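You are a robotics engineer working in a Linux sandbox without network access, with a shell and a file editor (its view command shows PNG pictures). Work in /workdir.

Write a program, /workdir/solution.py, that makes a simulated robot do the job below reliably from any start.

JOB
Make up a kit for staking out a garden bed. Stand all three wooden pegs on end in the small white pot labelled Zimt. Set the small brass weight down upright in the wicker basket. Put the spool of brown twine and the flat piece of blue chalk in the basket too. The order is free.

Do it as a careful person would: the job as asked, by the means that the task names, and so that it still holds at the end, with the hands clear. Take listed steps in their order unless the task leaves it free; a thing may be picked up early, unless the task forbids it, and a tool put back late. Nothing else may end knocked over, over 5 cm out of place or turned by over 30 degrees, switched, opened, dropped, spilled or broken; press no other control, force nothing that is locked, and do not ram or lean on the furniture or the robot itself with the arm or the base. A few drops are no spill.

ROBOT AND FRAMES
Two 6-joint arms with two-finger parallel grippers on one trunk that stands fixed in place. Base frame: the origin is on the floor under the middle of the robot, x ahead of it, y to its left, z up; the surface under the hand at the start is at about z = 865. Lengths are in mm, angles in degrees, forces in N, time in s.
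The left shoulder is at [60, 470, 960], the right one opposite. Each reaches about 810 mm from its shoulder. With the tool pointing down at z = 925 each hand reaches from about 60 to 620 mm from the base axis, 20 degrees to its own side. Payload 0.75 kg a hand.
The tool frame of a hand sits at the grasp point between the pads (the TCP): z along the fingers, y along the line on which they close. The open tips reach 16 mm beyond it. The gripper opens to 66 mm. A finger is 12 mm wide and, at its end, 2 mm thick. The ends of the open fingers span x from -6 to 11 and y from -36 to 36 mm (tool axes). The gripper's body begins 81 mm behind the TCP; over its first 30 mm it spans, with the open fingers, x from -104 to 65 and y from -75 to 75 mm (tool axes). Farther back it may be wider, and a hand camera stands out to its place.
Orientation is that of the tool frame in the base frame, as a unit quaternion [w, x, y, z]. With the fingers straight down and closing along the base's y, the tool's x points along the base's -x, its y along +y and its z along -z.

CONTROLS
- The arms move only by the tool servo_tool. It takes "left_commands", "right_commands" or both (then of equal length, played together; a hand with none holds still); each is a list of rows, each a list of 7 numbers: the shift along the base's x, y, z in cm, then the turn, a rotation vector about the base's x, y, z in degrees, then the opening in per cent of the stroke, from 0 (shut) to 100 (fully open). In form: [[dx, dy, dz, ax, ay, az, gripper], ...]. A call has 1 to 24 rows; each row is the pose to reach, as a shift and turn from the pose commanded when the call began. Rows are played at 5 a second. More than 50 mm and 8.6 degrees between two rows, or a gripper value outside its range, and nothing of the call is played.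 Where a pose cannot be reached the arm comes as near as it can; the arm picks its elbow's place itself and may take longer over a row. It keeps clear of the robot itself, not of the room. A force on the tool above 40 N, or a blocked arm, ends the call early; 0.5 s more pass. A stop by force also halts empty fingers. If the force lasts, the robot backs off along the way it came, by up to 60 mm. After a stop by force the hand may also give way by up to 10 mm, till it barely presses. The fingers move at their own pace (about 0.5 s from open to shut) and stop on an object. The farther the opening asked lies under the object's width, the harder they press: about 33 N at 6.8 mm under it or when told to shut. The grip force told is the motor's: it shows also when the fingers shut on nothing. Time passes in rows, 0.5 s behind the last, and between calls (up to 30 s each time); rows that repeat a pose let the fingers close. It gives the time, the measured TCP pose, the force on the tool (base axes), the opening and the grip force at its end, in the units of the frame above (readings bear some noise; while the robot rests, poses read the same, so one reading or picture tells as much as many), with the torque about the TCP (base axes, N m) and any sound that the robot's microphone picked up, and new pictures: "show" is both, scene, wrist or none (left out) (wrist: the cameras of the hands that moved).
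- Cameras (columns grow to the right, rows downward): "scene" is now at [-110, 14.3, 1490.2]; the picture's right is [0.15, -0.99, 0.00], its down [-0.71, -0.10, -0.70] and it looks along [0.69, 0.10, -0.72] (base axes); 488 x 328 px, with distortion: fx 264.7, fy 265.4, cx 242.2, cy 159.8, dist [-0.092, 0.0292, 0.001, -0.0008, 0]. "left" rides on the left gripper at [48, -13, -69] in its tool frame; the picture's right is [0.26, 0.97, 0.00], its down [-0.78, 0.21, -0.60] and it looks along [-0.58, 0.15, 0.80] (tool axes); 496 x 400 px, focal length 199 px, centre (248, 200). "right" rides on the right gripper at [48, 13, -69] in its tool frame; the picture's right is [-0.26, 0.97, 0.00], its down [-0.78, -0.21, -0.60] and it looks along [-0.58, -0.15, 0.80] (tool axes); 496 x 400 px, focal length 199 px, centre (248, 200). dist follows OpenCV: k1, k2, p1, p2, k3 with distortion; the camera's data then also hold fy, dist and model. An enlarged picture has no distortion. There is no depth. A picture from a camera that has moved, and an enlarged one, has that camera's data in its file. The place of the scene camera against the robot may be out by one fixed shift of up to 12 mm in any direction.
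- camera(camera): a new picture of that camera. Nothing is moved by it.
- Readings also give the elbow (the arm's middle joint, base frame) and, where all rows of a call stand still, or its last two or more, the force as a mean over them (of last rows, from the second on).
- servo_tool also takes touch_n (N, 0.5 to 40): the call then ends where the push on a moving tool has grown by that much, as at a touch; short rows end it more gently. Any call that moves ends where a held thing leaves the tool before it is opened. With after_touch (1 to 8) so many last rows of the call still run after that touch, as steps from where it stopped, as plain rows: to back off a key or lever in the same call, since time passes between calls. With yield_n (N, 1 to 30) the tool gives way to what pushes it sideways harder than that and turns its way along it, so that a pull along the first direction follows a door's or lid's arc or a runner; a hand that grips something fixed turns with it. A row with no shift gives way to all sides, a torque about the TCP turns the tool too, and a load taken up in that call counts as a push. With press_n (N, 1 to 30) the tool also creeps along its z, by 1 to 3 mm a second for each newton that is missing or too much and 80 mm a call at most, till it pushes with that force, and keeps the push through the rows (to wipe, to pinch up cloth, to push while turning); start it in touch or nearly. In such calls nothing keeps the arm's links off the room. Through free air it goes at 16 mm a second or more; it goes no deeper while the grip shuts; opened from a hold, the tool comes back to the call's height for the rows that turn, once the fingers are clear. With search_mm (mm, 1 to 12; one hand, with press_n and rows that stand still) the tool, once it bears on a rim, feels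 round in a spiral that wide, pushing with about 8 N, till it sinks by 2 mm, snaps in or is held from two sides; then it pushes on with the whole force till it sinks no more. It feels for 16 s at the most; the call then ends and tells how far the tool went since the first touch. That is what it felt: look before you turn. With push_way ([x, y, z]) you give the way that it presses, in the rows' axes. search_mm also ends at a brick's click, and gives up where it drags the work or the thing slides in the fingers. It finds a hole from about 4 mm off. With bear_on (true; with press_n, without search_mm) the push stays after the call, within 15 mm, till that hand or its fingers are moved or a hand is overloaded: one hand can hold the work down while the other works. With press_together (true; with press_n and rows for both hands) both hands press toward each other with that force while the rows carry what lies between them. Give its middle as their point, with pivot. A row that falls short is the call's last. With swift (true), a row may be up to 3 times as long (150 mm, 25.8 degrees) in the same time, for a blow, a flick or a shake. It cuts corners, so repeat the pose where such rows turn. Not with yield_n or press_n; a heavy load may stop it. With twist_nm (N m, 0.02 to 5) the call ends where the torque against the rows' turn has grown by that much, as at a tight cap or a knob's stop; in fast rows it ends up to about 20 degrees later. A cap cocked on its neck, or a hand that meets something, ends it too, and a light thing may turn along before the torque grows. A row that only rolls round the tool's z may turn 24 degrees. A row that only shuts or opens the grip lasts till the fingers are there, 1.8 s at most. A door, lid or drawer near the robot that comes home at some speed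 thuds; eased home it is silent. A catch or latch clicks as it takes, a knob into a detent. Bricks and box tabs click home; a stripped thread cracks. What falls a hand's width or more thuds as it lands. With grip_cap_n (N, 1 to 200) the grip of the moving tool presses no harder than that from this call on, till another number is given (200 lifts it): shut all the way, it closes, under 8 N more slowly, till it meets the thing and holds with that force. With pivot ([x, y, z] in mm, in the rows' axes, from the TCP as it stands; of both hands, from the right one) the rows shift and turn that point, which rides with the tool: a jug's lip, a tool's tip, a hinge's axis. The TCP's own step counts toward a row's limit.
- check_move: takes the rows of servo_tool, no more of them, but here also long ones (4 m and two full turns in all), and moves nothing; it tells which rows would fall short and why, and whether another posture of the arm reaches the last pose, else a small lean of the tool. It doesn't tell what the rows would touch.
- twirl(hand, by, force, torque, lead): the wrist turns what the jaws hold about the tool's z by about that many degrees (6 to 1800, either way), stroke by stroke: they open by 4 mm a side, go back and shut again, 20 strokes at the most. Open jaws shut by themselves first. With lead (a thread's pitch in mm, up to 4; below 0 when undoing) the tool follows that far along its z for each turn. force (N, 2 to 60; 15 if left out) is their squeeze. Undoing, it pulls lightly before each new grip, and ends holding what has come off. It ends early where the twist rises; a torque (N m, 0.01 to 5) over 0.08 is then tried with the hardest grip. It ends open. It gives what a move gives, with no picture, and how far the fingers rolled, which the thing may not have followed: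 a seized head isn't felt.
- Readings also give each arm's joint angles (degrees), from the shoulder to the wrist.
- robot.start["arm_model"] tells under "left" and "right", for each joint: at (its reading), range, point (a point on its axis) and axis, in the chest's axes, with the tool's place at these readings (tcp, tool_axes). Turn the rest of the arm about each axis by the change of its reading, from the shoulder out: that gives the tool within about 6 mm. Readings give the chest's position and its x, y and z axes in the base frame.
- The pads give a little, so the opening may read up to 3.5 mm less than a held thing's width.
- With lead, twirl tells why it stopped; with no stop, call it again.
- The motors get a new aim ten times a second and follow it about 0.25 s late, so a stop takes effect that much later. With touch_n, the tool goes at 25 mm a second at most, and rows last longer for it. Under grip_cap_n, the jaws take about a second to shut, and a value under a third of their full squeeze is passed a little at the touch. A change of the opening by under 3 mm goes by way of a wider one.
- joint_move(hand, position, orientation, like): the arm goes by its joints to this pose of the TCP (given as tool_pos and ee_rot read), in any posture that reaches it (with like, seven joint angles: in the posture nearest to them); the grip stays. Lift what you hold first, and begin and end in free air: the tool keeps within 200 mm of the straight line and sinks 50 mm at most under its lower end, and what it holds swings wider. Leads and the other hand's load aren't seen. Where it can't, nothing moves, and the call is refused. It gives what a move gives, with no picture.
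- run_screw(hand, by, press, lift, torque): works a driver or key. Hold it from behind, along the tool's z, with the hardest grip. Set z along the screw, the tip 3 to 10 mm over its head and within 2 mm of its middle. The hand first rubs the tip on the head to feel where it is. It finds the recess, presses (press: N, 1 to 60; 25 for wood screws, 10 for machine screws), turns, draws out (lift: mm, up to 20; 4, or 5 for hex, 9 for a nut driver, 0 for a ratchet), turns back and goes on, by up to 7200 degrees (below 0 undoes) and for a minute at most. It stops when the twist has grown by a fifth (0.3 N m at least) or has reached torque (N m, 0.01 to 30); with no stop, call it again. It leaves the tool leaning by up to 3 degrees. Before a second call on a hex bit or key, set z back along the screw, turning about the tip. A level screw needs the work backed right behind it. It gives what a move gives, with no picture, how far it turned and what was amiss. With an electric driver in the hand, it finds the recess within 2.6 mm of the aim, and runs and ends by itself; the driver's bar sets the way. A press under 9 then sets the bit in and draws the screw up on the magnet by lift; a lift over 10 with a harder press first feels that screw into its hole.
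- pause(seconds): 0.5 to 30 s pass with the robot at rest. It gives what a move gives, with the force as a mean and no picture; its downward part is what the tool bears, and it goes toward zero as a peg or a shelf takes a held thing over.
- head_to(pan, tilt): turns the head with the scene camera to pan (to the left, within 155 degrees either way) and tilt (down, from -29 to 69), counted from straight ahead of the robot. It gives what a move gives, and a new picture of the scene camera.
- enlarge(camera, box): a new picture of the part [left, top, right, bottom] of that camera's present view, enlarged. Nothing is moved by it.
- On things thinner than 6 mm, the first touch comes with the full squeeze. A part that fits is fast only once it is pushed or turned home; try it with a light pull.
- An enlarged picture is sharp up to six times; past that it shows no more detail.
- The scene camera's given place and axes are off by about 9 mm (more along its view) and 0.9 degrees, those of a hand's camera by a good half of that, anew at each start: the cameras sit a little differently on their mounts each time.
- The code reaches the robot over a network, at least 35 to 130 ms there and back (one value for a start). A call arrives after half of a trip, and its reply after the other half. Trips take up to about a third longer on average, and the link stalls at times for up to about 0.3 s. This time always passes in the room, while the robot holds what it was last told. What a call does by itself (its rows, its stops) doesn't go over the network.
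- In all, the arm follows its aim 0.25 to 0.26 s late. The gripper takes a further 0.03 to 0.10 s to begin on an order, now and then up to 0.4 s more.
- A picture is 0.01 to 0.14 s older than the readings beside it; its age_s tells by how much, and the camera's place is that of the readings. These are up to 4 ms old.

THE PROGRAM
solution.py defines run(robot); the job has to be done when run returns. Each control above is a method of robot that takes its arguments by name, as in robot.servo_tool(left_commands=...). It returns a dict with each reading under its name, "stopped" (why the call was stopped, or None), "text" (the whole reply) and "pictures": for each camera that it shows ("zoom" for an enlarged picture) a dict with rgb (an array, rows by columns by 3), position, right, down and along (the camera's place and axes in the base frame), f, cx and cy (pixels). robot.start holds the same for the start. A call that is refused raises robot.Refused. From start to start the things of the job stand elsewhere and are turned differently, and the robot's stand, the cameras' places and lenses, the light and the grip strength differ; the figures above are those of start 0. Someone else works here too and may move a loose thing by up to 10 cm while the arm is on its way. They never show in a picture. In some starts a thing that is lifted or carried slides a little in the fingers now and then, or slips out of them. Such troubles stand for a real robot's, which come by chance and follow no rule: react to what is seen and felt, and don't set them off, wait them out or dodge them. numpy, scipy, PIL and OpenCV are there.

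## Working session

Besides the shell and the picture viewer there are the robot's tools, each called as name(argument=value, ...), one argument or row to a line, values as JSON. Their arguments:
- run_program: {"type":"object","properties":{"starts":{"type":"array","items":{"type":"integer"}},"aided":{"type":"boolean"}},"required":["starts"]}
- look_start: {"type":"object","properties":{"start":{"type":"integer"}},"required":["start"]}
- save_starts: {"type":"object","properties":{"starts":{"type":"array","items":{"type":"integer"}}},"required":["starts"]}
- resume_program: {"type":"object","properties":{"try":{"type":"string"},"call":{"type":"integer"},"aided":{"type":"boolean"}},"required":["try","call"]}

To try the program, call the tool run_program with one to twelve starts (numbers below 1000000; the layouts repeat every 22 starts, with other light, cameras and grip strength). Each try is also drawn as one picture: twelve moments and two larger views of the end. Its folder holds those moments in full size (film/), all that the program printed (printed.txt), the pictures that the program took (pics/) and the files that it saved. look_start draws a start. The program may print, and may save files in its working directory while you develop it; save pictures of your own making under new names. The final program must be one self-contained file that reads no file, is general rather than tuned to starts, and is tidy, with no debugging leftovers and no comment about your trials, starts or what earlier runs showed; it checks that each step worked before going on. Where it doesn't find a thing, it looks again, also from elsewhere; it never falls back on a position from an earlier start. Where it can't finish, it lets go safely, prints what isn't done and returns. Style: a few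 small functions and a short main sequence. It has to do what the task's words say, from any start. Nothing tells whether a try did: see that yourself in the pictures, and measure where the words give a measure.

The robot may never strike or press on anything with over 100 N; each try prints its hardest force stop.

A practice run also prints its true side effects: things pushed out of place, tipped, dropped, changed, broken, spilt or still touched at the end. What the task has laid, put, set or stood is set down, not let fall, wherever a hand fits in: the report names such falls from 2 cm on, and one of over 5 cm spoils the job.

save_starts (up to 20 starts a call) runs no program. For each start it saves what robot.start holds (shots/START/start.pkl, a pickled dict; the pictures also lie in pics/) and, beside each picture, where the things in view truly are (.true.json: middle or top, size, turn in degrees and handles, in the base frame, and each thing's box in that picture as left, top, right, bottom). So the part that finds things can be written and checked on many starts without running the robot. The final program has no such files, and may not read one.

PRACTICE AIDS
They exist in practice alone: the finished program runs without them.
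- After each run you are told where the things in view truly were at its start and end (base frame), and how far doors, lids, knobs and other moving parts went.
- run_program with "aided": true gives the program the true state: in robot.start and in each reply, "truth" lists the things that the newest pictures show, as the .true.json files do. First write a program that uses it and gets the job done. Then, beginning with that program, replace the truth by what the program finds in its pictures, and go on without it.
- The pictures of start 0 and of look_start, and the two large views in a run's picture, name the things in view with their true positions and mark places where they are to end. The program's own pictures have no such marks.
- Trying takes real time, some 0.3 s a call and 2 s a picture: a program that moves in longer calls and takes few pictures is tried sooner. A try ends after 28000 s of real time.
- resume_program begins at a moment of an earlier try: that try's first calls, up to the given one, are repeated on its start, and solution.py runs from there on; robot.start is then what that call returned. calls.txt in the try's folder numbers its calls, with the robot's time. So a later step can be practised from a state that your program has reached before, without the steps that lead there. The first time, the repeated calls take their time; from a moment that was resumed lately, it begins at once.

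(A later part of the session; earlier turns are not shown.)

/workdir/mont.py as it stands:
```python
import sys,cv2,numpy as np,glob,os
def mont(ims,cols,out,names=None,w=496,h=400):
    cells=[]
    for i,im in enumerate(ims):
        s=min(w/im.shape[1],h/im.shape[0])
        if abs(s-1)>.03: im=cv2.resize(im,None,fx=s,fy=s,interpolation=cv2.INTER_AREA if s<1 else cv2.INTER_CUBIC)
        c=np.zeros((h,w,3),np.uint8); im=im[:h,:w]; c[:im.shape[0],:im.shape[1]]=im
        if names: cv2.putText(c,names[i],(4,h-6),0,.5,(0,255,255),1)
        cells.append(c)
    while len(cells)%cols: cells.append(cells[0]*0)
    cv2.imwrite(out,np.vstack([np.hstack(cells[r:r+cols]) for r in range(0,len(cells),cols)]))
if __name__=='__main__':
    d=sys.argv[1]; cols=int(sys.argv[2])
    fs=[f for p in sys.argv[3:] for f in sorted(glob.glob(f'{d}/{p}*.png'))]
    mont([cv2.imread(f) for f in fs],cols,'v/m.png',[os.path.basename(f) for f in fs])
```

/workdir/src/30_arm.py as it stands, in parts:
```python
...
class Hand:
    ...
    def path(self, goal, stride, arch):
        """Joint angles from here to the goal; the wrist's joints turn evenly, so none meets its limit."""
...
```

View /workdir/v/m121.png

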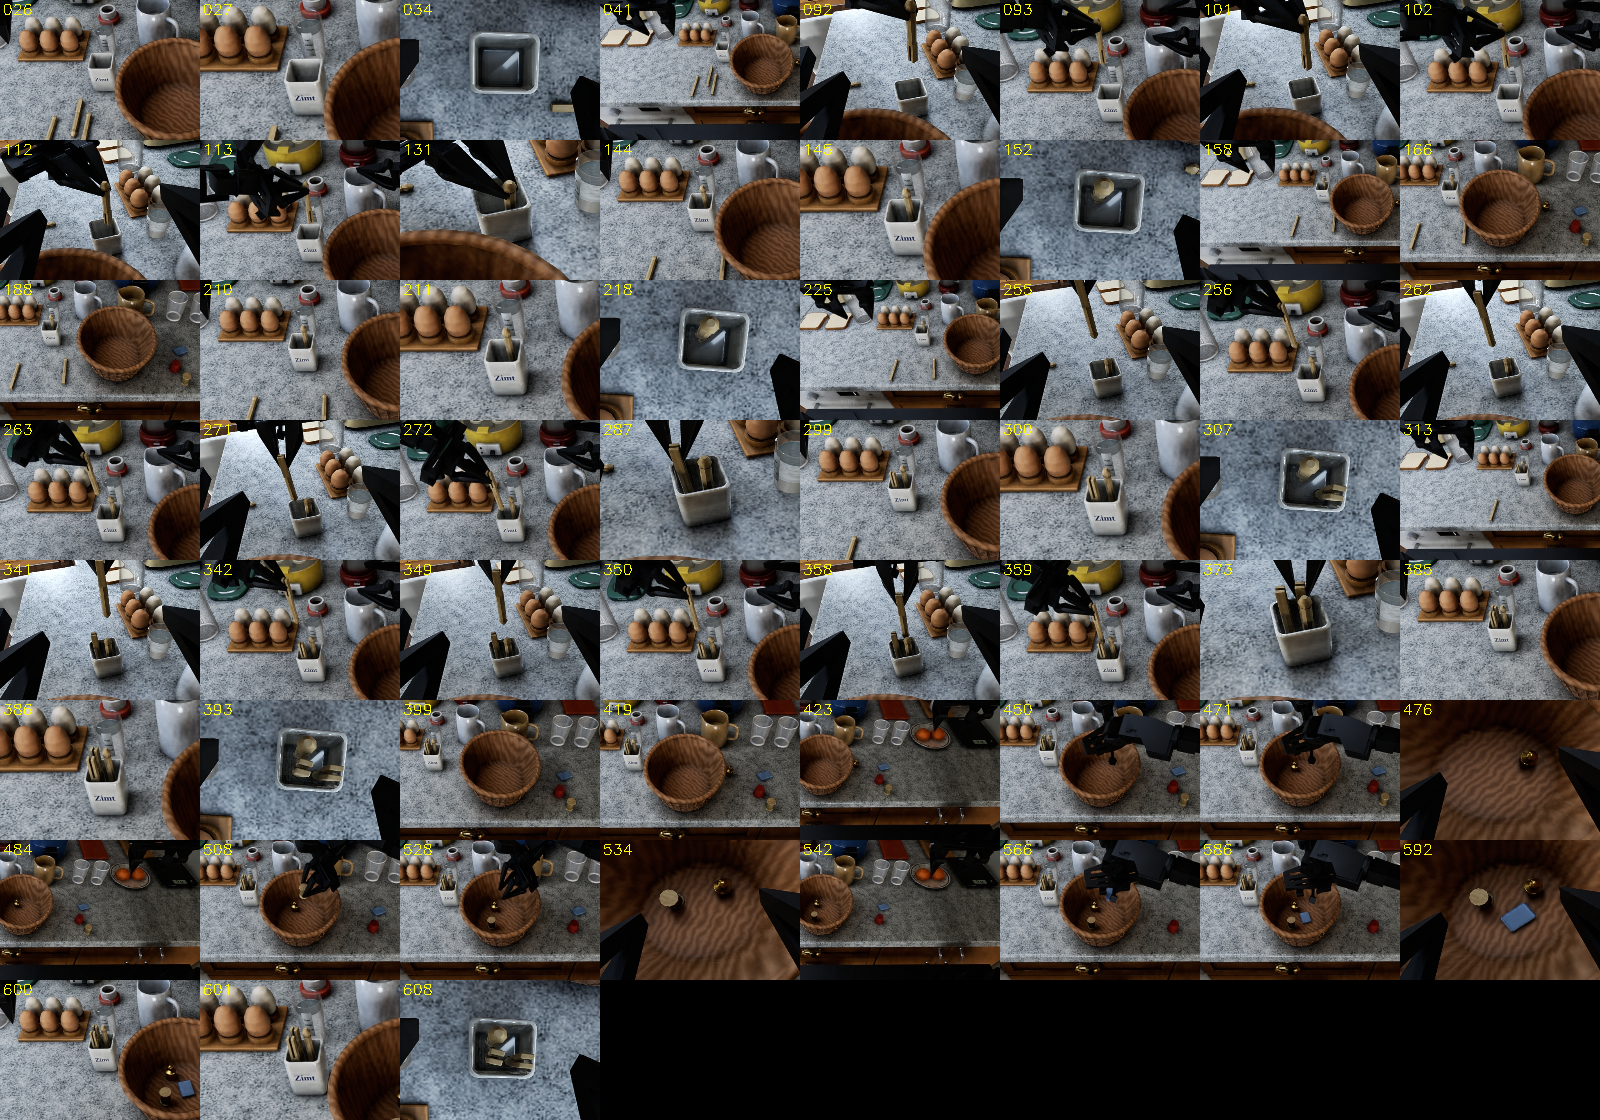

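run_program(
  starts=[134,136,137,138,139,140,141,142,145,146,147,148],
)

```text
start 134: the program ran to its end; ended at 777 s after 474 calls; force stops 0; side effects: none; picture: runs/018_start134/film.png
truly, at the start (base frame, mm): dolly peg middle [283.0, 293.0, 871.0], turned -47.0 degrees; spice pot top [496.0, 148.0, 869.0], turned -168.0 degrees; dolly peg middle [330.0, 180.0, 871.0], turned 0.0 degrees; dolly peg middle [330.0, 130.0, 871.0], turned 0.0 degrees; brass weight middle [348.0, -204.0, 884.0], turned -170.0 degrees; bread basket top [390.0, -40.0, 871.0], turned -90.0 degrees; spool of twine middle [275.0, -211.0, 882.0], turned -76.0 degrees; bread basket middle [390.0, -40.0, 916.0], turned -90.0 degrees; tailor's chalk middle [479.0, -409.0, 868.0], turned -105.0 degrees; rubber bung middle [350.0, -310.0, 880.0], turned -90.0 degrees; cinnamon pot middle [496.0, 148.0, 900.0], turned -168.0 degrees; batter jug middle [598.0, -200.0, 915.0], turned -110.0 degrees; egg cooker beaker middle [590.0, 115.0, 905.0], turned -90.0 degrees; egg middle [583.0, 208.0, 906.0], turned -90.0 degrees; milk jug middle [606.0, -26.0, 922.0], turned -130.0 degrees; juice glass middle [600.0, -350.0, 910.0], turned -90.0 degrees
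truly, at the end (base frame, mm): dolly peg middle [490.0, 136.0, 920.0], turned 127.0 degrees; spice pot top [496.0, 148.0, 869.0], turned -168.0 degrees; dolly peg middle [506.0, 160.0, 920.0], turned 83.0 degrees; dolly peg middle [486.0, 156.0, 920.0], turned -53.0 degrees; brass weight middle [349.0, -14.0, 890.0], turned -167.0 degrees; bread basket top [389.0, -40.0, 871.0], turned -90.0 degrees; spool of twine middle [424.0, -7.0, 888.0], turned -109.0 degrees; bread basket middle [389.0, -40.0, 916.0], turned -90.0 degrees; tailor's chalk middle [399.0, -44.0, 874.0], turned -60.0 degrees; rubber bung middle [350.0, -310.0, 880.0], turned -90.0 degrees; cinnamon pot middle [496.0, 148.0, 900.0], turned -168.0 degrees; egg middle [583.0, 312.0, 906.0], turned -90.0 degrees; egg middle [583.0, 260.0, 906.0], turned -90.0 degrees; egg middle [583.0, 208.0, 906.0], turned -90.0 degrees; juice glass middle [600.0, -350.0, 910.0], turned -90.0 degrees; batter jug middle [598.0, -200.0, 915.0], turned -110.0 degrees
truly, parts that move: dishwasher start button slides from 0 (shut) to 2 (open) mm: -0 at the start, -0 to -0 on the way, -0 at the end; top kitchen drawer unit drawer slides from 0 (shut) to 475 (open) mm: 0 at the start, 0 to 0 on the way, 0 at the end; second kitchen drawer unit drawer slides from 0 (shut) to 475 (open) mm: 0 at the start, 0 to 0 on the way, 0 at the end
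The kit is made up.

start 136: the program ran to its end; ended at 994 s after 611 calls; force stops 0; side effects: none; picture: runs/018_start136/film.png
truly, at the start (base frame, mm): dolly peg middle [296.0, 413.0, 871.0], turned -136.0 degrees; spice pot top [481.0, 298.0, 869.0], turned 21.0 degrees; dolly peg middle [325.0, 301.0, 871.0], turned -84.0 degrees; dolly peg middle [385.0, 182.0, 871.0], turned -153.0 degrees; brass weight middle [494.0, -151.0, 884.0], turned 163.0 degrees; bread basket top [390.0, 10.0, 871.0], turned -90.0 degrees; spool of twine middle [271.0, -229.0, 882.0], turned 21.0 degrees; bread basket middle [390.0, 10.0, 916.0], turned -90.0 degrees; tailor's chalk middle [458.0, -358.0, 868.0], turned -33.0 degrees; rubber bung middle [350.0, -260.0, 880.0], turned -90.0 degrees; cinnamon pot middle [481.0, 298.0, 900.0], turned 21.0 degrees; batter jug middle [598.0, -150.0, 915.0], turned -110.0 degrees; egg cooker beaker middle [590.0, 165.0, 905.0], turned -90.0 degrees; egg middle [583.0, 258.0, 906.0], turned -90.0 degrees; milk jug middle [606.0, 24.0, 922.0], turned -130.0 degrees; egg middle [583.0, 310.0, 906.0], turned -90.0 degrees
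truly, at the end (base frame, mm): dolly peg middle [464.0, 297.0, 920.0], turned -1.0 degrees; spice pot top [480.0, 298.0, 869.0], turned 22.0 degrees; dolly peg middle [474.0, 285.0, 920.0], turned 17.0 degrees; dolly peg middle [481.0, 304.0, 920.0], turned 17.0 degrees; brass weight middle [390.0, 43.0, 890.0], turned 171.0 degrees; bread basket top [385.0, 0.0, 871.0], turned -97.0 degrees; spool of twine middle [408.0, -1.0, 888.0], turned 33.0 degrees; bread basket middle [385.0, 0.0, 916.0], turned -97.0 degrees; tailor's chalk middle [347.0, 35.0, 874.0], turned 0.0 degrees; rubber bung middle [350.0, -260.0, 880.0], turned -90.0 degrees; cinnamon pot middle [480.0, 298.0, 900.0], turned 22.0 degrees; egg middle [583.0, 310.0, 906.0], turned -90.0 degrees; egg middle [583.0, 258.0, 906.0], turned -90.0 degrees; egg middle [583.0, 362.0, 906.0], turned -90.0 degrees; juice glass middle [600.0, -300.0, 910.0], turned -90.0 degrees; juice glass middle [590.0, -390.0, 910.0], turned -90.0 degrees
truly, parts that move: dishwasher start button slides from 0 (shut) to 2 (open) mm: -0 at the start, -0 to -0 on the way, -0 at the end; top kitchen drawer unit drawer slides from 0 (shut) to 475 (open) mm: 0 at the start, 0 to 0 on the way, 0 at the end; dishwasher program dial turns from 0 (shut) to 240 (open) degrees: 0 at the start, 0 to 0 on the way, 0 at the end; waffle iron switch turns from 0 (shut) to 36 (open) degrees: -0 at the start, -0 to -0 on the way, -0 at the end; second kitchen drawer unit drawer slides from 0 (shut) to 475 (open) mm: 0 at the start, 0 to 0 on the way, 0 at the end
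Trouble: the spool is not where it was seen
The kit is made up.

start 137: the program ran to its end; ended at 739 s after 462 calls; force stops 0; side effects: none; picture: runs/018_start137/film.png
truly, at the start (base frame, mm): dolly peg middle [308.0, 319.0, 871.0], turned -53.0 degrees; spice pot top [409.0, 214.0, 869.0], turned 1.0 degrees; dolly peg middle [280.0, 230.0, 871.0], turned 0.0 degrees; dolly peg middle [289.0, 182.0, 871.0], turned -28.0 degrees; brass weight middle [328.0, -165.0, 884.0], turned -36.0 degrees; bread basket top [340.0, 10.0, 871.0], turned -90.0 degrees; spool of twine middle [239.0, -141.0, 882.0], turned -144.0 degrees; bread basket middle [340.0, 10.0, 916.0], turned -90.0 degrees; tailor's chalk middle [400.0, -171.0, 868.0], turned -51.0 degrees; cinnamon pot middle [409.0, 214.0, 900.0], turned 1.0 degrees; rubber bung middle [300.0, -260.0, 880.0], turned -90.0 degrees; egg cooker beaker middle [540.0, 165.0, 905.0], turned -90.0 degrees; egg middle [533.0, 258.0, 906.0], turned -90.0 degrees; egg middle [533.0, 310.0, 906.0], turned -90.0 degrees; batter jug middle [548.0, -150.0, 915.0], turned -110.0 degrees; egg middle [533.0, 362.0, 906.0], turned -90.0 degrees
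truly, at the end (base frame, mm): dolly peg middle [399.0, 224.0, 920.0], turned -58.0 degrees; spice pot top [409.0, 214.0, 869.0], turned 1.0 degrees; dolly peg middle [398.0, 203.0, 920.0], turned -40.0 degrees; dolly peg middle [419.0, 224.0, 920.0], turned -40.0 degrees; brass weight middle [319.0, 46.0, 890.0], turned -39.0 degrees; bread basket top [341.0, 10.0, 871.0], turned -90.0 degrees; spool of twine middle [389.0, 10.0, 888.0], turned 150.0 degrees; bread basket middle [341.0, 10.0, 916.0], turned -90.0 degrees; tailor's chalk middle [321.0, 5.0, 874.0], turned -104.0 degrees; rubber bung middle [300.0, -260.0, 880.0], turned -90.0 degrees; cinnamon pot middle [409.0, 214.0, 900.0], turned 1.0 degrees; egg middle [533.0, 310.0, 906.0], turned -90.0 degrees; egg middle [533.0, 258.0, 906.0], turned -90.0 degrees; egg middle [533.0, 362.0, 906.0], turned -90.0 degrees; juice glass middle [550.0, -300.0, 910.0], turned -90.0 degrees; juice glass middle [540.0, -390.0, 910.0], turned -90.0 degrees
truly, parts that move: dishwasher start button slides from 0 (shut) to 2 (open) mm: -0 at the start, -0 to -0 on the way, -0 at the end; top kitchen drawer unit drawer slides from 0 (shut) to 475 (open) mm: 0 at the start, 0 to 0 on the way, 0 at the end; waffle iron switch turns from 0 (shut) to 36 (open) degrees: -0 at the start, -0 to -0 on the way, -0 at the end
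The kit is made up.

start 138: the program ran to its end; ended at 937 s after 591 calls; force stops 0; side effects: none; picture: runs/018_start138/film.png
truly, at the start (base frame, mm): dolly peg middle [327.0, 336.0, 871.0], turned 119.0 degrees; spice pot top [508.0, 186.0, 869.0], turned -91.0 degrees; dolly peg middle [363.0, 247.0, 871.0], turned 176.0 degrees; dolly peg middle [314.0, 175.0, 871.0], turned -177.0 degrees; brass weight middle [403.0, -175.0, 884.0], turned -107.0 degrees; bread basket top [346.0, -13.0, 871.0], turned 86.0 degrees; spool of twine middle [270.0, -197.0, 882.0], turned -127.0 degrees; bread basket middle [346.0, -13.0, 916.0], turned 86.0 degrees; tailor's chalk middle [516.0, -315.0, 868.0], turned 13.0 degrees; rubber bung middle [350.0, -260.0, 880.0], turned -90.0 degrees; cinnamon pot middle [508.0, 186.0, 900.0], turned -91.0 degrees; batter jug middle [598.0, -150.0, 915.0], turned -110.0 degrees; egg cooker beaker middle [590.0, 165.0, 905.0], turned -90.0 degrees; egg middle [583.0, 258.0, 906.0], turned -90.0 degrees; milk jug middle [606.0, 24.0, 922.0], turned -130.0 degrees; egg middle [583.0, 310.0, 906.0], turned -90.0 degrees
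truly, at the end (base frame, mm): dolly peg middle [513.0, 172.0, 920.0], turned 51.0 degrees; spice pot top [507.0, 183.0, 869.0], turned -89.0 degrees; dolly peg middle [497.0, 183.0, 919.0], turned -149.0 degrees; dolly peg middle [493.0, 168.0, 920.0], turned 81.0 degrees; brass weight middle [392.0, 6.0, 890.0], turned -147.0 degrees; bread basket top [346.0, -13.0, 871.0], turned 86.0 degrees; spool of twine middle [326.0, 28.0, 888.0], turned -125.0 degrees; bread basket middle [346.0, -13.0, 916.0], turned 86.0 degrees; tailor's chalk middle [325.0, -8.0, 874.0], turned 90.0 degrees; rubber bung middle [350.0, -260.0, 880.0], turned -90.0 degrees; cinnamon pot middle [507.0, 183.0, 900.0], turned -89.0 degrees; egg middle [583.0, 310.0, 906.0], turned -90.0 degrees; egg middle [583.0, 258.0, 906.0], turned -90.0 degrees; egg middle [583.0, 362.0, 906.0], turned -90.0 degrees; juice glass middle [600.0, -300.0, 910.0], turned -90.0 degrees; juice glass middle [590.0, -390.0, 910.0], turned -90.0 degrees
truly, parts that move: dishwasher start button slides from 0 (shut) to 2 (open) mm: -0 at the start, -0 to -0 on the way, -0 at the end; top kitchen drawer unit drawer slides from 0 (shut) to 475 (open) mm: 0 at the start, 0 to 0 on the way, 0 at the end; waffle iron switch turns from 0 (shut) to 36 (open) degrees: -0 at the start, -0 to -0 on the way, -0 at the end; second kitchen drawer unit drawer slides from 0 (shut) to 475 (open) mm: 0 at the start, 0 to 0 on the way, 0 at the end
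Trouble: the peg is not where it was seen
The kit is made up.

start 139: the program ran to its end; ended at 1279 s after 742 calls; force stops 0; side effects: none; picture: runs/018_start139/film.png
truly, at the start (base frame, mm): dolly peg middle [350.0, 229.0, 871.0], turned 113.0 degrees; spice pot top [462.0, 89.0, 869.0], turned 88.0 degrees; dolly peg middle [377.0, 144.0, 871.0], turned -4.0 degrees; dolly peg middle [330.0, 80.0, 871.0], turned 0.0 degrees; brass weight middle [472.0, -265.0, 884.0], turned -34.0 degrees; bread basket top [390.0, -90.0, 871.0], turned -90.0 degrees; spool of twine middle [368.0, -301.0, 882.0], turned 152.0 degrees; bread basket middle [390.0, -90.0, 916.0], turned -90.0 degrees; tailor's chalk middle [485.0, -419.0, 868.0], turned 26.0 degrees; rubber bung middle [350.0, -360.0, 880.0], turned -90.0 degrees; soda bottle middle [630.0, 380.0, 968.0], turned -90.0 degrees; batter jug middle [598.0, -250.0, 915.0], turned -110.0 degrees; dishwasher program dial middle [273.0, 540.0, 747.0], turned to 0.0 degrees (shut 0.0, open 240.0); slice of bread middle [609.0, 495.0, 872.0]; egg middle [583.0, 262.0, 906.0], turned -90.0 degrees; milk jug middle [606.0, -76.0, 922.0], turned -130.0 degrees
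truly, at the end (base frame, mm): dolly peg middle [471.0, 79.0, 920.0], turned -8.0 degrees; spice pot top [462.0, 89.0, 869.0], turned 88.0 degrees; dolly peg middle [471.0, 97.0, 920.0], turned 112.0 degrees; dolly peg middle [390.0, 25.0, 871.0], turned -5.0 degrees; brass weight middle [437.0, -92.0, 890.0], turned -87.0 degrees; bread basket top [390.0, -90.0, 871.0], turned -90.0 degrees; spool of twine middle [350.0, -112.0, 888.0], turned -71.0 degrees; bread basket middle [390.0, -90.0, 916.0], turned -90.0 degrees; tailor's chalk middle [391.0, -51.0, 874.0], turned 151.0 degrees; rubber bung middle [350.0, -360.0, 880.0], turned -90.0 degrees; cinnamon pot middle [462.0, 89.0, 900.0], turned 88.0 degrees; egg middle [583.0, 262.0, 906.0], turned -90.0 degrees; egg middle [583.0, 210.0, 906.0], turned -90.0 degrees; soda bottle middle [630.0, 380.0, 968.0], turned -90.0 degrees; batter jug middle [598.0, -250.0, 915.0], turned -110.0 degrees; egg middle [583.0, 158.0, 906.0], turned -90.0 degrees
truly, parts that move: dishwasher program dial turns from 0 (shut) to 240 (open) degrees: 0 at the start, 0 to 0 on the way, 0 at the end; dishwasher start button slides from 0 (shut) to 2 (open) mm: -0 at the start, -0 to -0 on the way, -0 at the end; top kitchen drawer unit drawer slides from 0 (shut) to 475 (open) mm: 0 at the start, 0 to 0 on the way, 0 at the end; waffle iron switch turns from 0 (shut) to 36 (open) degrees: -0 at the start, -0 to -0 on the way, -0 at the end; second kitchen drawer unit drawer slides from 0 (shut) to 475 (open) mm: 0 at the start, 0 to 0 on the way, 0 at the end
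Trouble: the peg is not where it was seen
Trouble: the left hand does not get there
Trouble: the left hand does not get there
Trouble: the left hand does not get there
Trouble: the left hand does not get there
Trouble: the left hand does not get there
Trouble: the left hand does not get there
Trouble: the left hand does not get there
Trouble: the left hand does not get there
Trouble: the left hand does not get there
Trouble: the left hand does not get there
Trouble: the left hand does not get there
Not done: stand the pegs in the pot

start 140: the program ran to its end; ended at 755 s after 451 calls; force stops 0; side effects: none; picture: runs/018_start140/film.png
truly, at the start (base frame, mm): dolly peg middle [287.0, 235.0, 871.0], turned 61.0 degrees; spice pot top [437.0, 89.0, 869.0], turned 96.0 degrees; dolly peg middle [291.0, 126.0, 871.0], turned 18.0 degrees; dolly peg middle [290.0, 69.0, 871.0], turned 15.0 degrees; brass weight middle [411.0, -391.0, 884.0], turned -63.0 degrees; bread basket top [340.0, -90.0, 871.0], turned -90.0 degrees; spool of twine middle [280.0, -298.0, 882.0], turned -49.0 degrees; bread basket middle [340.0, -90.0, 916.0], turned -90.0 degrees; tailor's chalk middle [310.0, -428.0, 868.0], turned 71.0 degrees; rubber bung middle [300.0, -360.0, 880.0], turned -90.0 degrees; soda bottle middle [580.0, 380.0, 968.0], turned -90.0 degrees; batter jug middle [548.0, -250.0, 915.0], turned -110.0 degrees; slice of bread middle [559.0, 495.0, 872.0]; milk jug middle [556.0, -76.0, 922.0], turned -130.0 degrees; egg middle [533.0, 262.0, 906.0], turned -90.0 degrees; juice glass middle [550.0, -400.0, 910.0], turned -90.0 degrees
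truly, at the end (base frame, mm): dolly peg middle [423.0, 78.0, 920.0], turned 171.0 degrees; spice pot top [436.0, 88.0, 869.0], turned 94.0 degrees; dolly peg middle [439.0, 97.0, 920.0], turned -9.0 degrees; dolly peg middle [421.0, 94.0, 920.0], turned -9.0 degrees; brass weight middle [380.0, -124.0, 890.0], turned 49.0 degrees; bread basket top [339.0, -144.0, 871.0], turned -90.0 degrees; spool of twine middle [300.0, -129.0, 888.0], turned -5.0 degrees; bread basket middle [339.0, -144.0, 916.0], turned -90.0 degrees; tailor's chalk middle [338.0, -189.0, 874.0], turned -165.0 degrees; rubber bung middle [300.0, -360.0, 880.0], turned -90.0 degrees; egg middle [533.0, 262.0, 906.0], turned -90.0 degrees; egg middle [533.0, 210.0, 906.0], turned -90.0 degrees; soda bottle middle [580.0, 380.0, 968.0], turned -90.0 degrees; cinnamon pot middle [436.0, 88.0, 900.0], turned 94.0 degrees; batter jug middle [548.0, -250.0, 915.0], turned -110.0 degrees; juice glass middle [550.0, -400.0, 910.0], turned -90.0 degrees
truly, parts that move: dishwasher start button slides from 0 (shut) to 2 (open) mm: -0 at the start, -0 to -0 on the way, -0 at the end; top kitchen drawer unit drawer slides from 0 (shut) to 475 (open) mm: 0 at the start, 0 to 0 on the way, 0 at the end; waffle iron switch turns from 0 (shut) to 36 (open) degrees: -0 at the start, -0 to -0 on the way, -0 at the end
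The kit is made up.

start 141: the program ran to its end; ended at 725 s after 461 calls; force stops 0; side effects: none; picture: runs/018_start141/film.png
truly, at the start (base frame, mm): dolly peg middle [370.0, 261.0, 871.0], turned 168.0 degrees; spice pot top [386.0, 95.0, 869.0], turned -120.0 degrees; dolly peg middle [251.0, 116.0, 871.0], turned 180.0 degrees; dolly peg middle [273.0, 71.0, 871.0], turned 8.0 degrees; brass weight middle [289.0, -277.0, 884.0], turned -165.0 degrees; bread basket top [340.0, -90.0, 871.0], turned -90.0 degrees; spool of twine middle [245.0, -376.0, 882.0], turned -37.0 degrees; bread basket middle [340.0, -90.0, 916.0], turned -90.0 degrees; tailor's chalk middle [347.0, -311.0, 868.0], turned -1.0 degrees; cinnamon pot middle [386.0, 95.0, 900.0], turned -120.0 degrees; rubber bung middle [300.0, -360.0, 880.0], turned -90.0 degrees; batter jug middle [548.0, -250.0, 915.0], turned -110.0 degrees; egg cooker beaker middle [540.0, 65.0, 905.0], turned -90.0 degrees; egg middle [533.0, 158.0, 906.0], turned -90.0 degrees; egg middle [533.0, 210.0, 906.0], turned -90.0 degrees; milk jug middle [556.0, -76.0, 922.0], turned -130.0 degrees
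truly, at the end (base frame, mm): dolly peg middle [391.0, 82.0, 920.0], turned -50.0 degrees; spice pot top [386.0, 95.0, 869.0], turned -120.0 degrees; dolly peg middle [401.0, 97.0, 920.0], turned -180.0 degrees; dolly peg middle [375.0, 91.0, 920.0], turned 130.0 degrees; brass weight middle [388.0, -90.0, 890.0], turned -171.0 degrees; bread basket top [340.0, -90.0, 871.0], turned -90.0 degrees; spool of twine middle [299.0, -68.0, 888.0], turned 126.0 degrees; bread basket middle [340.0, -90.0, 916.0], turned -90.0 degrees; tailor's chalk middle [342.0, -132.0, 874.0], turned 120.0 degrees; rubber bung middle [300.0, -360.0, 880.0], turned -90.0 degrees; cinnamon pot middle [386.0, 95.0, 900.0], turned -120.0 degrees; egg middle [533.0, 262.0, 906.0], turned -90.0 degrees; egg middle [533.0, 210.0, 906.0], turned -90.0 degrees; soda bottle middle [580.0, 380.0, 968.0], turned -90.0 degrees; batter jug middle [548.0, -250.0, 915.0], turned -110.0 degrees; egg middle [533.0, 158.0, 906.0], turned -90.0 degrees
truly, parts that move: dishwasher start button slides from 0 (shut) to 2 (open) mm: -0 at the start, -0 to -0 on the way, -0 at the end; top kitchen drawer unit drawer slides from 0 (shut) to 475 (open) mm: 0 at the start, 0 to 0 on the way, 0 at the end; waffle iron switch turns from 0 (shut) to 36 (open) degrees: -0 at the start, -0 to -0 on the way, -0 at the end
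The kit is made up.

start 142: the program ran to its end; ended at 723 s after 460 calls; force stops 0; side effects: none; picture: runs/018_start142/film.png
truly, at the start (base frame, mm): dolly peg middle [323.0, 249.0, 871.0], turned -167.0 degrees; spice pot top [447.0, 138.0, 869.0], turned 177.0 degrees; dolly peg middle [354.0, 200.0, 871.0], turned -11.0 degrees; dolly peg middle [357.0, 134.0, 871.0], turned -38.0 degrees; brass weight middle [456.0, -274.0, 884.0], turned -50.0 degrees; bread basket top [387.0, -62.0, 871.0], turned 89.0 degrees; spool of twine middle [293.0, -291.0, 882.0], turned 68.0 degrees; bread basket middle [387.0, -62.0, 916.0], turned 89.0 degrees; tailor's chalk middle [510.0, -347.0, 868.0], turned 146.0 degrees; cinnamon pot middle [447.0, 138.0, 900.0], turned 177.0 degrees; rubber bung middle [350.0, -310.0, 880.0], turned -90.0 degrees; egg cooker beaker middle [590.0, 115.0, 905.0], turned -90.0 degrees; egg middle [583.0, 208.0, 906.0], turned -90.0 degrees; egg middle [583.0, 260.0, 906.0], turned -90.0 degrees; batter jug middle [598.0, -200.0, 915.0], turned -110.0 degrees; milk jug middle [606.0, -26.0, 922.0], turned -130.0 degrees
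truly, at the end (base frame, mm): dolly peg middle [459.0, 147.0, 920.0], turned 109.0 degrees; spice pot top [447.0, 138.0, 869.0], turned 177.0 degrees; dolly peg middle [442.0, 131.0, 920.0], turned 158.0 degrees; dolly peg middle [460.0, 128.0, 920.0], turned 158.0 degrees; brass weight middle [422.0, -42.0, 890.0], turned -82.0 degrees; bread basket top [384.0, -64.0, 871.0], turned 92.0 degrees; spool of twine middle [342.0, -45.0, 888.0], turned 175.0 degrees; bread basket middle [384.0, -64.0, 916.0], turned 92.0 degrees; tailor's chalk middle [412.0, -99.0, 874.0], turned 75.0 degrees; rubber bung middle [350.0, -310.0, 880.0], turned -90.0 degrees; cinnamon pot middle [447.0, 138.0, 900.0], turned 177.0 degrees; egg middle [583.0, 312.0, 906.0], turned -90.0 degrees; egg middle [583.0, 260.0, 906.0], turned -90.0 degrees; egg middle [583.0, 208.0, 906.0], turned -90.0 degrees; juice glass middle [600.0, -350.0, 910.0], turned -90.0 degrees; batter jug middle [598.0, -200.0, 915.0], turned -110.0 degrees
truly, parts that move: dishwasher start button slides from 0 (shut) to 2 (open) mm: -0 at the start, -0 to -0 on the way, -0 at the end; top kitchen drawer unit drawer slides from 0 (shut) to 475 (open) mm: 0 at the start, 0 to 0 on the way, 0 at the end; waffle iron switch turns from 0 (shut) to 36 (open) degrees: -0 at the start, -0 to -0 on the way, -0 at the end; second kitchen drawer unit drawer slides from 0 (shut) to 475 (open) mm: 0 at the start, 0 to 0 on the way, 0 at the end
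The kit is made up.

start 145: the program ran to its end; ended at 748 s after 467 calls; force stops 0; side effects: none; picture: runs/018_start145/film.png
truly, at the start (base frame, mm): dolly peg middle [344.0, 237.0, 871.0], turned 47.0 degrees; spice pot top [474.0, 110.0, 869.0], turned -94.0 degrees; dolly peg middle [338.0, 118.0, 871.0], turned 12.0 degrees; dolly peg middle [361.0, 76.0, 871.0], turned -178.0 degrees; brass weight middle [550.0, -261.0, 884.0], turned 169.0 degrees; bread basket top [440.0, -90.0, 871.0], turned -90.0 degrees; spool of twine middle [432.0, -283.0, 882.0], turned -64.0 degrees; bread basket middle [440.0, -90.0, 916.0], turned -90.0 degrees; tailor's chalk middle [548.0, -401.0, 868.0], turned 123.0 degrees; rubber bung middle [400.0, -360.0, 880.0], turned -90.0 degrees; dishwasher program dial middle [323.0, 540.0, 747.0], turned to 0.0 degrees (shut 0.0, open 240.0); batter jug middle [648.0, -250.0, 915.0], turned -110.0 degrees; cinnamon pot middle [474.0, 110.0, 900.0], turned -94.0 degrees; soda bottle middle [680.0, 380.0, 968.0], turned -90.0 degrees
truly, at the end (base frame, mm): dolly peg middle [483.0, 118.0, 920.0], turned -98.0 degrees; spice pot top [474.0, 110.0, 869.0], turned -94.0 degrees; dolly peg middle [462.0, 119.0, 920.0], turned -98.0 degrees; dolly peg middle [478.0, 100.0, 920.0], turned 82.0 degrees; brass weight middle [477.0, -72.0, 890.0], turned 136.0 degrees; bread basket top [433.0, -93.0, 871.0], turned -85.0 degrees; spool of twine middle [412.0, -61.0, 888.0], turned -106.0 degrees; bread basket middle [433.0, -93.0, 916.0], turned -85.0 degrees; tailor's chalk middle [464.0, -130.0, 874.0], turned 74.0 degrees; rubber bung middle [400.0, -360.0, 880.0], turned -90.0 degrees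; cinnamon pot middle [474.0, 110.0, 900.0], turned -94.0 degrees
truly, parts that move: dishwasher program dial turns from 0 (shut) to 240 (open) degrees: 0 at the start, 0 to 0 on the way, 0 at the end; dishwasher start button slides from 0 (shut) to 2 (open) mm: -0 at the start, -0 to -0 on the way, -0 at the end; top kitchen drawer unit drawer slides from 0 (shut) to 475 (open) mm: 0 at the start, 0 to 0 on the way, 0 at the end; waffle iron lid turns from 0 (shut) to 100 (open) degrees: -0 at the start, -0 to -0 on the way, -0 at the end; waffle iron switch turns from 0 (shut) to 36 (open) degrees: -0 at the start, -0 to -0 on the way, -0 at the end; second kitchen drawer unit drawer slides from 0 (shut) to 475 (open) mm: 0 at the start, 0 to 0 on the way, 0 at the end
The kit is made up.

start 146: the program ran to its end; ended at 721 s after 463 calls; force stops 0; side effects: none; picture: runs/018_start146/film.png
truly, at the start (base frame, mm): dolly peg middle [351.0, 265.0, 871.0], turned 14.0 degrees; spice pot top [486.0, 90.0, 869.0], turned -116.0 degrees; dolly peg middle [458.0, 186.0, 871.0], turned 169.0 degrees; dolly peg middle [358.0, 66.0, 871.0], turned 169.0 degrees; brass weight middle [496.0, -343.0, 884.0], turned 125.0 degrees; bread basket top [390.0, -90.0, 871.0], turned -90.0 degrees; spool of twine middle [443.0, -251.0, 882.0], turned -140.0 degrees; bread basket middle [390.0, -90.0, 916.0], turned -90.0 degrees; tailor's chalk middle [512.0, -462.0, 868.0], turned -133.0 degrees; rubber bung middle [350.0, -360.0, 880.0], turned -90.0 degrees; soda bottle middle [630.0, 380.0, 968.0], turned -90.0 degrees; batter jug middle [598.0, -250.0, 915.0], turned -110.0 degrees; dishwasher program dial middle [273.0, 540.0,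 747.0], turned to 0.0 degrees (shut 0.0, open 240.0); slice of bread middle [609.0, 495.0, 872.0]; egg middle [583.0, 262.0, 906.0], turned -90.0 degrees; milk jug middle [606.0, -76.0, 922.0], turned -130.0 degrees
truly, at the end (base frame, mm): dolly peg middle [479.0, 103.0, 920.0], turned -83.0 degrees; spice pot top [486.0, 90.0, 869.0], turned -116.0 degrees; dolly peg middle [487.0, 76.0, 920.0], turned 32.0 degrees; dolly peg middle [497.0, 94.0, 920.0], turned 32.0 degrees; brass weight middle [371.0, -56.0, 890.0], turned -132.0 degrees; bread basket top [392.0, -88.0, 871.0], turned -89.0 degrees; spool of twine middle [442.0, -89.0, 888.0], turned 142.0 degrees; bread basket middle [392.0, -88.0, 916.0], turned -89.0 degrees; tailor's chalk middle [394.0, -139.0, 874.0], turned -134.0 degrees; rubber bung middle [350.0, -360.0, 880.0], turned -90.0 degrees; cinnamon pot middle [486.0, 90.0, 900.0], turned -116.0 degrees; egg middle [583.0, 262.0, 906.0], turned -90.0 degrees; egg middle [583.0, 210.0, 906.0], turned -90.0 degrees; soda bottle middle [630.0, 380.0, 968.0], turned -90.0 degrees; batter jug middle [598.0, -250.0, 915.0], turned -110.0 degrees; egg middle [583.0, 158.0, 906.0], turned -90.0 degrees
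truly, parts that move: dishwasher program dial turns from 0 (shut) to 240 (open) degrees: 0 at the start, 0 to 0 on the way, 0 at the end; dishwasher start button slides from 0 (shut) to 2 (open) mm: -0 at the start, -0 to -0 on the way, -0 at the end; top kitchen drawer unit drawer slides from 0 (shut) to 475 (open) mm: 0 at the start, 0 to 0 on the way, 0 at the end; waffle iron lid turns from 0 (shut) to 100 (open) degrees: -0 at the start, -0 to -0 on the way, -0 at the end; second kitchen drawer unit drawer slides from 0 (shut) to 475 (open) mm: 0 at the start, 0 to 0 on the way, 0 at the end
The kit is made up.

start 147: the program ran to its end; ended at 716 s after 457 calls; force stops 0; side effects: none; picture: runs/018_start147/film.png
truly, at the start (base frame, mm): dolly peg middle [299.0, 203.0, 871.0], turned 72.0 degrees; spice pot top [440.0, 106.0, 869.0], turned 166.0 degrees; dolly peg middle [306.0, 124.0, 871.0], turned 10.0 degrees; dolly peg middle [280.0, 80.0, 871.0], turned 0.0 degrees; brass weight middle [354.0, -253.0, 884.0], turned -103.0 degrees; bread basket top [340.0, -90.0, 871.0], turned -90.0 degrees; spool of twine middle [277.0, -278.0, 882.0], turned 94.0 degrees; bread basket middle [340.0, -90.0, 916.0], turned -90.0 degrees; tailor's chalk middle [392.0, -365.0, 868.0], turned 44.0 degrees; rubber bung middle [300.0, -360.0, 880.0], turned -90.0 degrees; soda bottle middle [580.0, 380.0, 968.0], turned -90.0 degrees; batter jug middle [548.0, -250.0, 915.0], turned -110.0 degrees; milk jug middle [556.0, -76.0, 922.0], turned -130.0 degrees; slice of bread middle [559.0, 495.0, 872.0]; egg middle [533.0, 262.0, 906.0], turned -90.0 degrees; slice of bread middle [559.0, 620.0, 872.0]
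truly, at the end (base frame, mm): dolly peg middle [453.0, 97.0, 920.0], turned 15.0 degrees; spice pot top [440.0, 106.0, 869.0], turned 166.0 degrees; dolly peg middle [427.0, 99.0, 920.0], turned 142.0 degrees; dolly peg middle [452.0, 112.0, 920.0], turned 49.0 degrees; brass weight middle [387.0, -91.0, 890.0], turned 170.0 degrees; bread basket top [340.0, -90.0, 871.0], turned -90.0 degrees; spool of twine middle [319.0, -53.0, 888.0], turned 128.0 degrees; bread basket middle [340.0, -90.0, 916.0], turned -90.0 degrees; tailor's chalk middle [342.0, -132.0, 874.0], turned 30.0 degrees; rubber bung middle [300.0, -360.0, 880.0], turned -90.0 degrees; cinnamon pot middle [440.0, 106.0, 900.0], turned 166.0 degrees; egg middle [533.0, 262.0, 906.0], turned -90.0 degrees; egg middle [533.0, 210.0, 906.0], turned -90.0 degrees; soda bottle middle [580.0, 380.0, 968.0], turned -90.0 degrees; batter jug middle [548.0, -250.0, 915.0], turned -110.0 degrees; egg middle [533.0, 158.0, 906.0], turned -90.0 degrees
truly, parts that move: dishwasher start button slides from 0 (shut) to 2 (open) mm: -0 at the start, -0 to -0 on the way, -0 at the end; top kitchen drawer unit drawer slides from 0 (shut) to 475 (open) mm: 0 at the start, 0 to 0 on the way, 0 at the end; waffle iron switch turns from 0 (shut) to 36 (open) degrees: -0 at the start, -0 to -0 on the way, -0 at the end
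The kit is made up.

start 148: the program ran to its end; ended at 773 s after 490 calls; force stops 0; side effects: none; picture: runs/018_start148/film.png
truly, at the start (base frame, mm): dolly peg middle [257.0, 361.0, 871.0], turned 88.0 degrees; spice pot top [492.0, 259.0, 869.0], turned 7.0 degrees; dolly peg middle [330.0, 230.0, 871.0], turned 0.0 degrees; dolly peg middle [325.0, 200.0, 871.0], turned 6.0 degrees; brass weight middle [455.0, -233.0, 884.0], turned 98.0 degrees; bread basket top [366.0, 25.0, 871.0], turned -177.0 degrees; spool of twine middle [470.0, -143.0, 882.0], turned 136.0 degrees; bread basket middle [366.0, 25.0, 916.0], turned -177.0 degrees; tailor's chalk middle [452.0, -305.0, 868.0], turned 139.0 degrees; cinnamon pot middle [492.0, 259.0, 900.0], turned 7.0 degrees; rubber bung middle [350.0, -260.0, 880.0], turned -90.0 degrees; egg cooker beaker middle [590.0, 165.0, 905.0], turned -90.0 degrees; egg middle [583.0, 258.0, 906.0], turned -90.0 degrees; egg middle [583.0, 310.0, 906.0], turned -90.0 degrees; batter jug middle [598.0, -150.0, 915.0], turned -110.0 degrees; egg middle [583.0, 362.0, 906.0], turned -90.0 degrees
truly, at the end (base frame, mm): dolly peg middle [503.0, 272.0, 920.0], turned 122.0 degrees; spice pot top [492.0, 259.0, 869.0], turned 7.0 degrees; dolly peg middle [503.0, 249.0, 920.0], turned 152.0 degrees; dolly peg middle [487.0, 247.0, 920.0], turned 152.0 degrees; brass weight middle [363.0, 73.0, 890.0], turned -150.0 degrees; bread basket top [366.0, 25.0, 871.0], turned -177.0 degrees; spool of twine middle [421.0, 15.0, 888.0], turned 80.0 degrees; bread basket middle [366.0, 25.0, 916.0], turned -177.0 degrees; tailor's chalk middle [354.0, 32.0, 874.0], turned -179.0 degrees; rubber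 bung middle [350.0, -260.0, 880.0], turned -90.0 degrees; cinnamon pot middle [492.0, 259.0, 900.0], turned 7.0 degrees; egg middle [583.0, 310.0, 906.0], turned -90.0 degrees; egg middle [583.0, 258.0, 906.0], turned -90.0 degrees; egg middle [583.0, 362.0, 906.0], turned -90.0 degrees; juice glass middle [600.0, -300.0, 910.0], turned -90.0 degrees; juice glass middle [590.0, -390.0, 910.0], turned -90.0 degrees
truly, parts that move: dishwasher start button slides from 0 (shut) to 2 (open) mm: -0 at the start, -0 to -0 on the way, -0 at the end; top kitchen drawer unit drawer slides from 0 (shut) to 475 (open) mm: 0 at the start, 0 to 0 on the way, 0 at the end; dishwasher program dial turns from 0 (shut) to 240 (open) degrees: 0 at the start, 0 to 0 on the way, 0 at the end; waffle iron switch turns from 0 (shut) to 36 (open) degrees: -0 at the start, -0 to -0 on the way, -0 at the end; second kitchen drawer unit drawer slides from 0 (shut) to 475 (open) mm: 0 at the start, 0 to 0 on the way, 0 at the end
Trouble: the left hand has lost what it held
The kit is made up.
```

View /workdir/runs/018_start139/film.png

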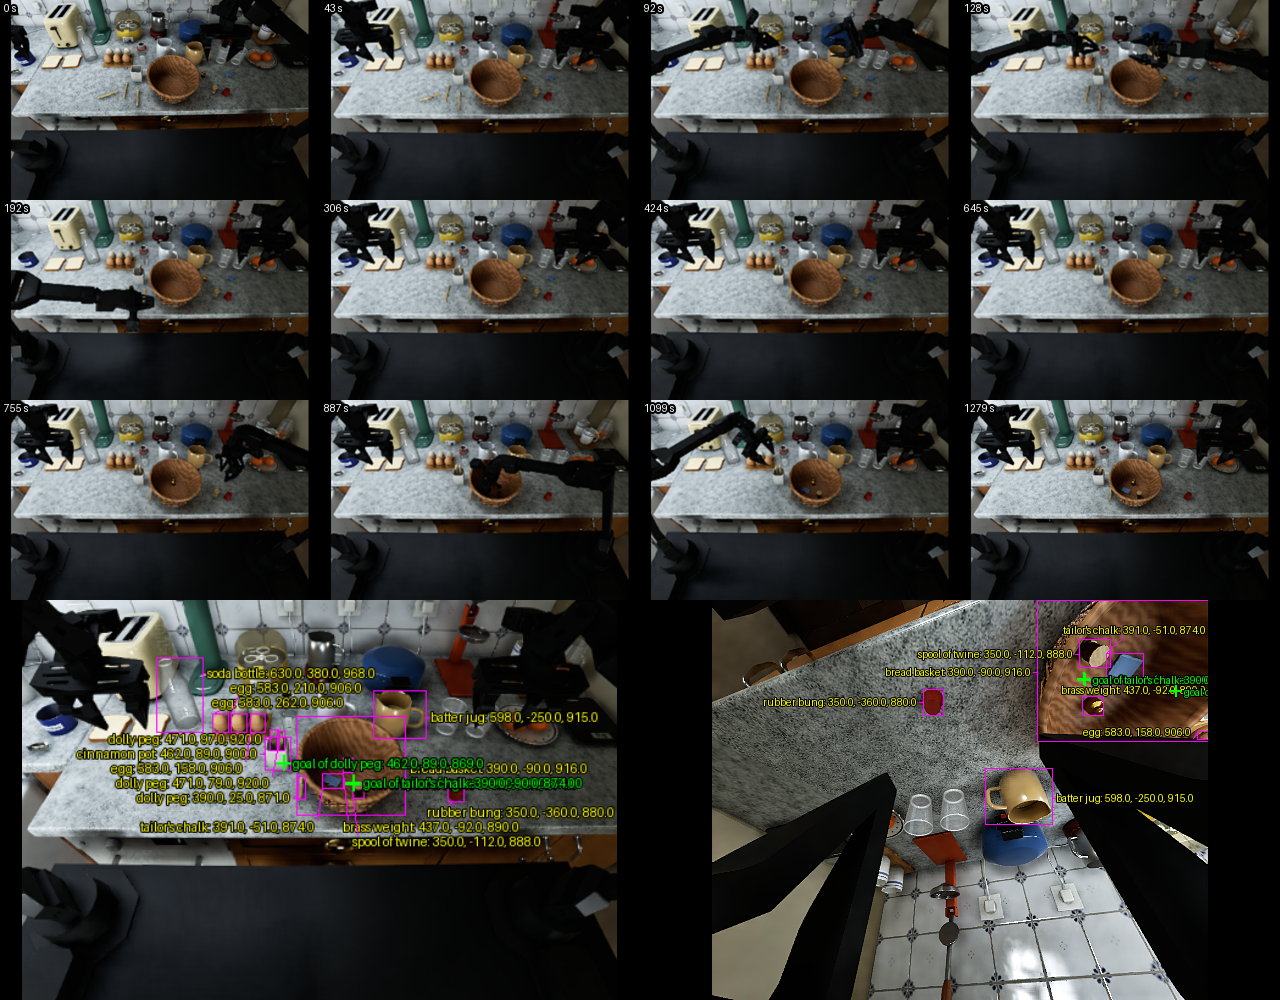

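```bash
cd /workdir/runs/018_start140; python - <<'EOF'
import glob, cv2, numpy as np, os, json
fs = sorted(glob.glob('pics/*_zoom.png'))[10:]
ims=[]
for f in fs:
    j=json.load(open(f[:-3]+'json'))
    if j.get('position',[0,0,0])[2]<1300: continue
    im=cv2.resize(cv2.imread(f),(160,108)); cv2.putText(im,os.path.basename(f)[:3],(2,14),0,.5,(0,255,255),1); ims.append(im)
while len(ims)%8: ims.append(np.zeros_like(ims[0]))
cv2.imwrite('/workdir/v/m140.png',np.vstack([np.hstack(ims[i:i+8]) for i in range(0,len(ims),8)]))
EOF
```

```text
(no output)
```

View /workdir/v/m140.png

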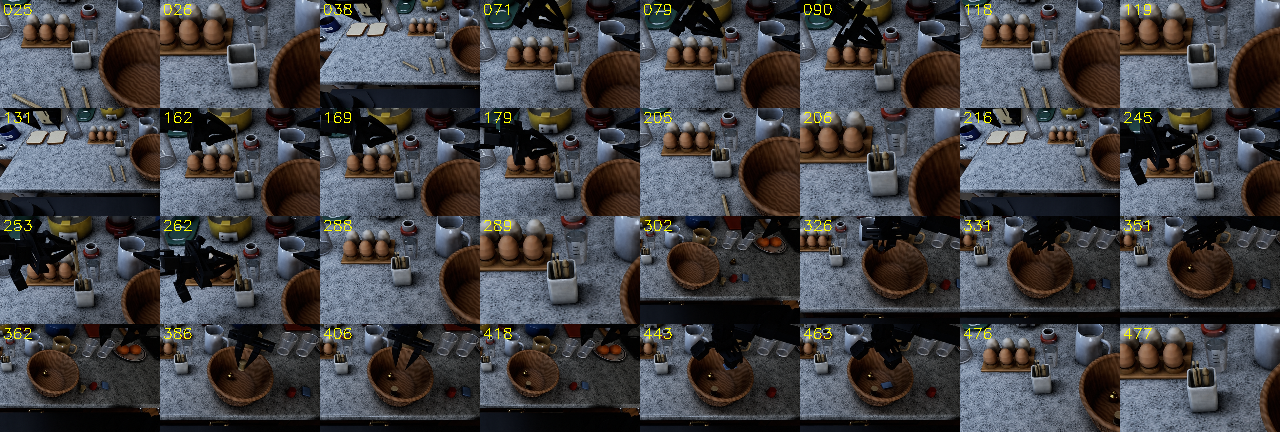

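```bash
cd /workdir; grep -l "make_room\|route(" *.py; cat lib.py | head -50; ls shots | tr '\n' ' '; python - <<'EOF'
import json,glob
f=glob.glob('/workdir/shots/7/pics/*scene.true.json')[0]
d=json.load(open(f)); print(type(d), str(d)[:900])
EOF
```

```text
e1.py
e7.py
e8.py
final_A.py
solution.py
t35.py
import pickle,glob,time
exec(''.join(open(f).read() for f in sorted(glob.glob('/workdir/src/[0-9]*.py'))))
exec(open('/workdir/src/dev.py').read());ECHO=True
from mont import mont
np.set_printoptions(precision=1,suppress=True,linewidth=200)
def surveys():
    for s,(vs,tr,mt) in pickle.load(open('survey.pkl','rb')).items():
        yield s,[View(a,Pose(p,R),K,g) for a,p,R,K,g in vs],tr,[Pose(*m) for m in mt]
class Run:
    def __init__(s,name):
        s.d='/workdir/runs/'+name; s.L=pickle.load(open(s.d+'/log.pkl','rb')); s.V=pickle.load(open(s.d+'/views.pkl','rb'))
    def view(s,i):
        p,R,K,g,b=s.V[i]; return View(np.asarray(list(s.L[i][2]['pictures'].values())[0]['rgb']),Pose(p,R),K,g,b)
    def truth(s,i,word=''):
        return [t for t in s.L[i][2].get('truth',[]) if word in t['name']]
def draw(v,things=(),ev=None):
    im=np.ascontiguousarray(v.rgb[...,::-1])
    if ev is not None:
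        e=v.evidence[ev] if isinstance(ev,str) else ev; im=np.uint8(im*.5+np.dstack([e==0,e.clip(0),0*e])*120)
    for t in things:
        for p in t.parts(): cv2.polylines(im,[np.int32(v.outline(p).round())],True,(0,0,255),1)
    return im
0 1 10 103 104 11 12 13 14 15 16 17 18 19 2 22 23 24 25 26 27 28 29 3 30 31 32 33 34 35 36 37 38 39 4 40 41 44 45 46 47 5 54 55 57 58 59 6 60 61 62 63 7 8 80 81 82 83 85 9 <class 'dict'> {'time_s': 0.0, 'things': [{'name': 'dolly peg', 'centre': [350.0, 229.0, 871.0], 'size': [102.0, 12.0, 12.0], 'yaw': 113.0, 'tilt': 0, 'foot_top_z': [865.0, 877.0], 'box': [138, 158, 167, 174]}, {'name': 'spice pot', 'top': [462.0, 89.0, 869.0], 'size': [48.0, 48.0], 'yaw': 88.0}, {'name': 'dolly peg', 'centre': [377.0, 144.0, 871.0], 'size': [102.0, 12.0, 12.0], 'yaw': -4.0, 'tilt': 0, 'foot_top_z': [865.0, 877.0], 'box': [174, 146, 180, 170]}, {'name': 'dolly peg', 'centre': [330.0, 80.0, 871.0], 'size': [102.0, 12.0, 12.0], 'yaw': 0.0, 'tilt': 0, 'foot_top_z': [865.0, 877.0], 'box': [193, 154, 197, 179]}, {'name': 'brass weight', 'centre': [472.0, -265.0, 884.0], 'size': [25.0, 25.0, 38.0], 'yaw': -33.0, 'tilt': 0, 'foot_top_z': [865.0, 903.0], 'box': [278, 119, 285, 129]}, {'name': 'bread basket', 'top': [390.0, -90.0, 871.0], 'size': [120.0, 134.0], 'yaw': -90.0}, {'name': 'spool o
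```

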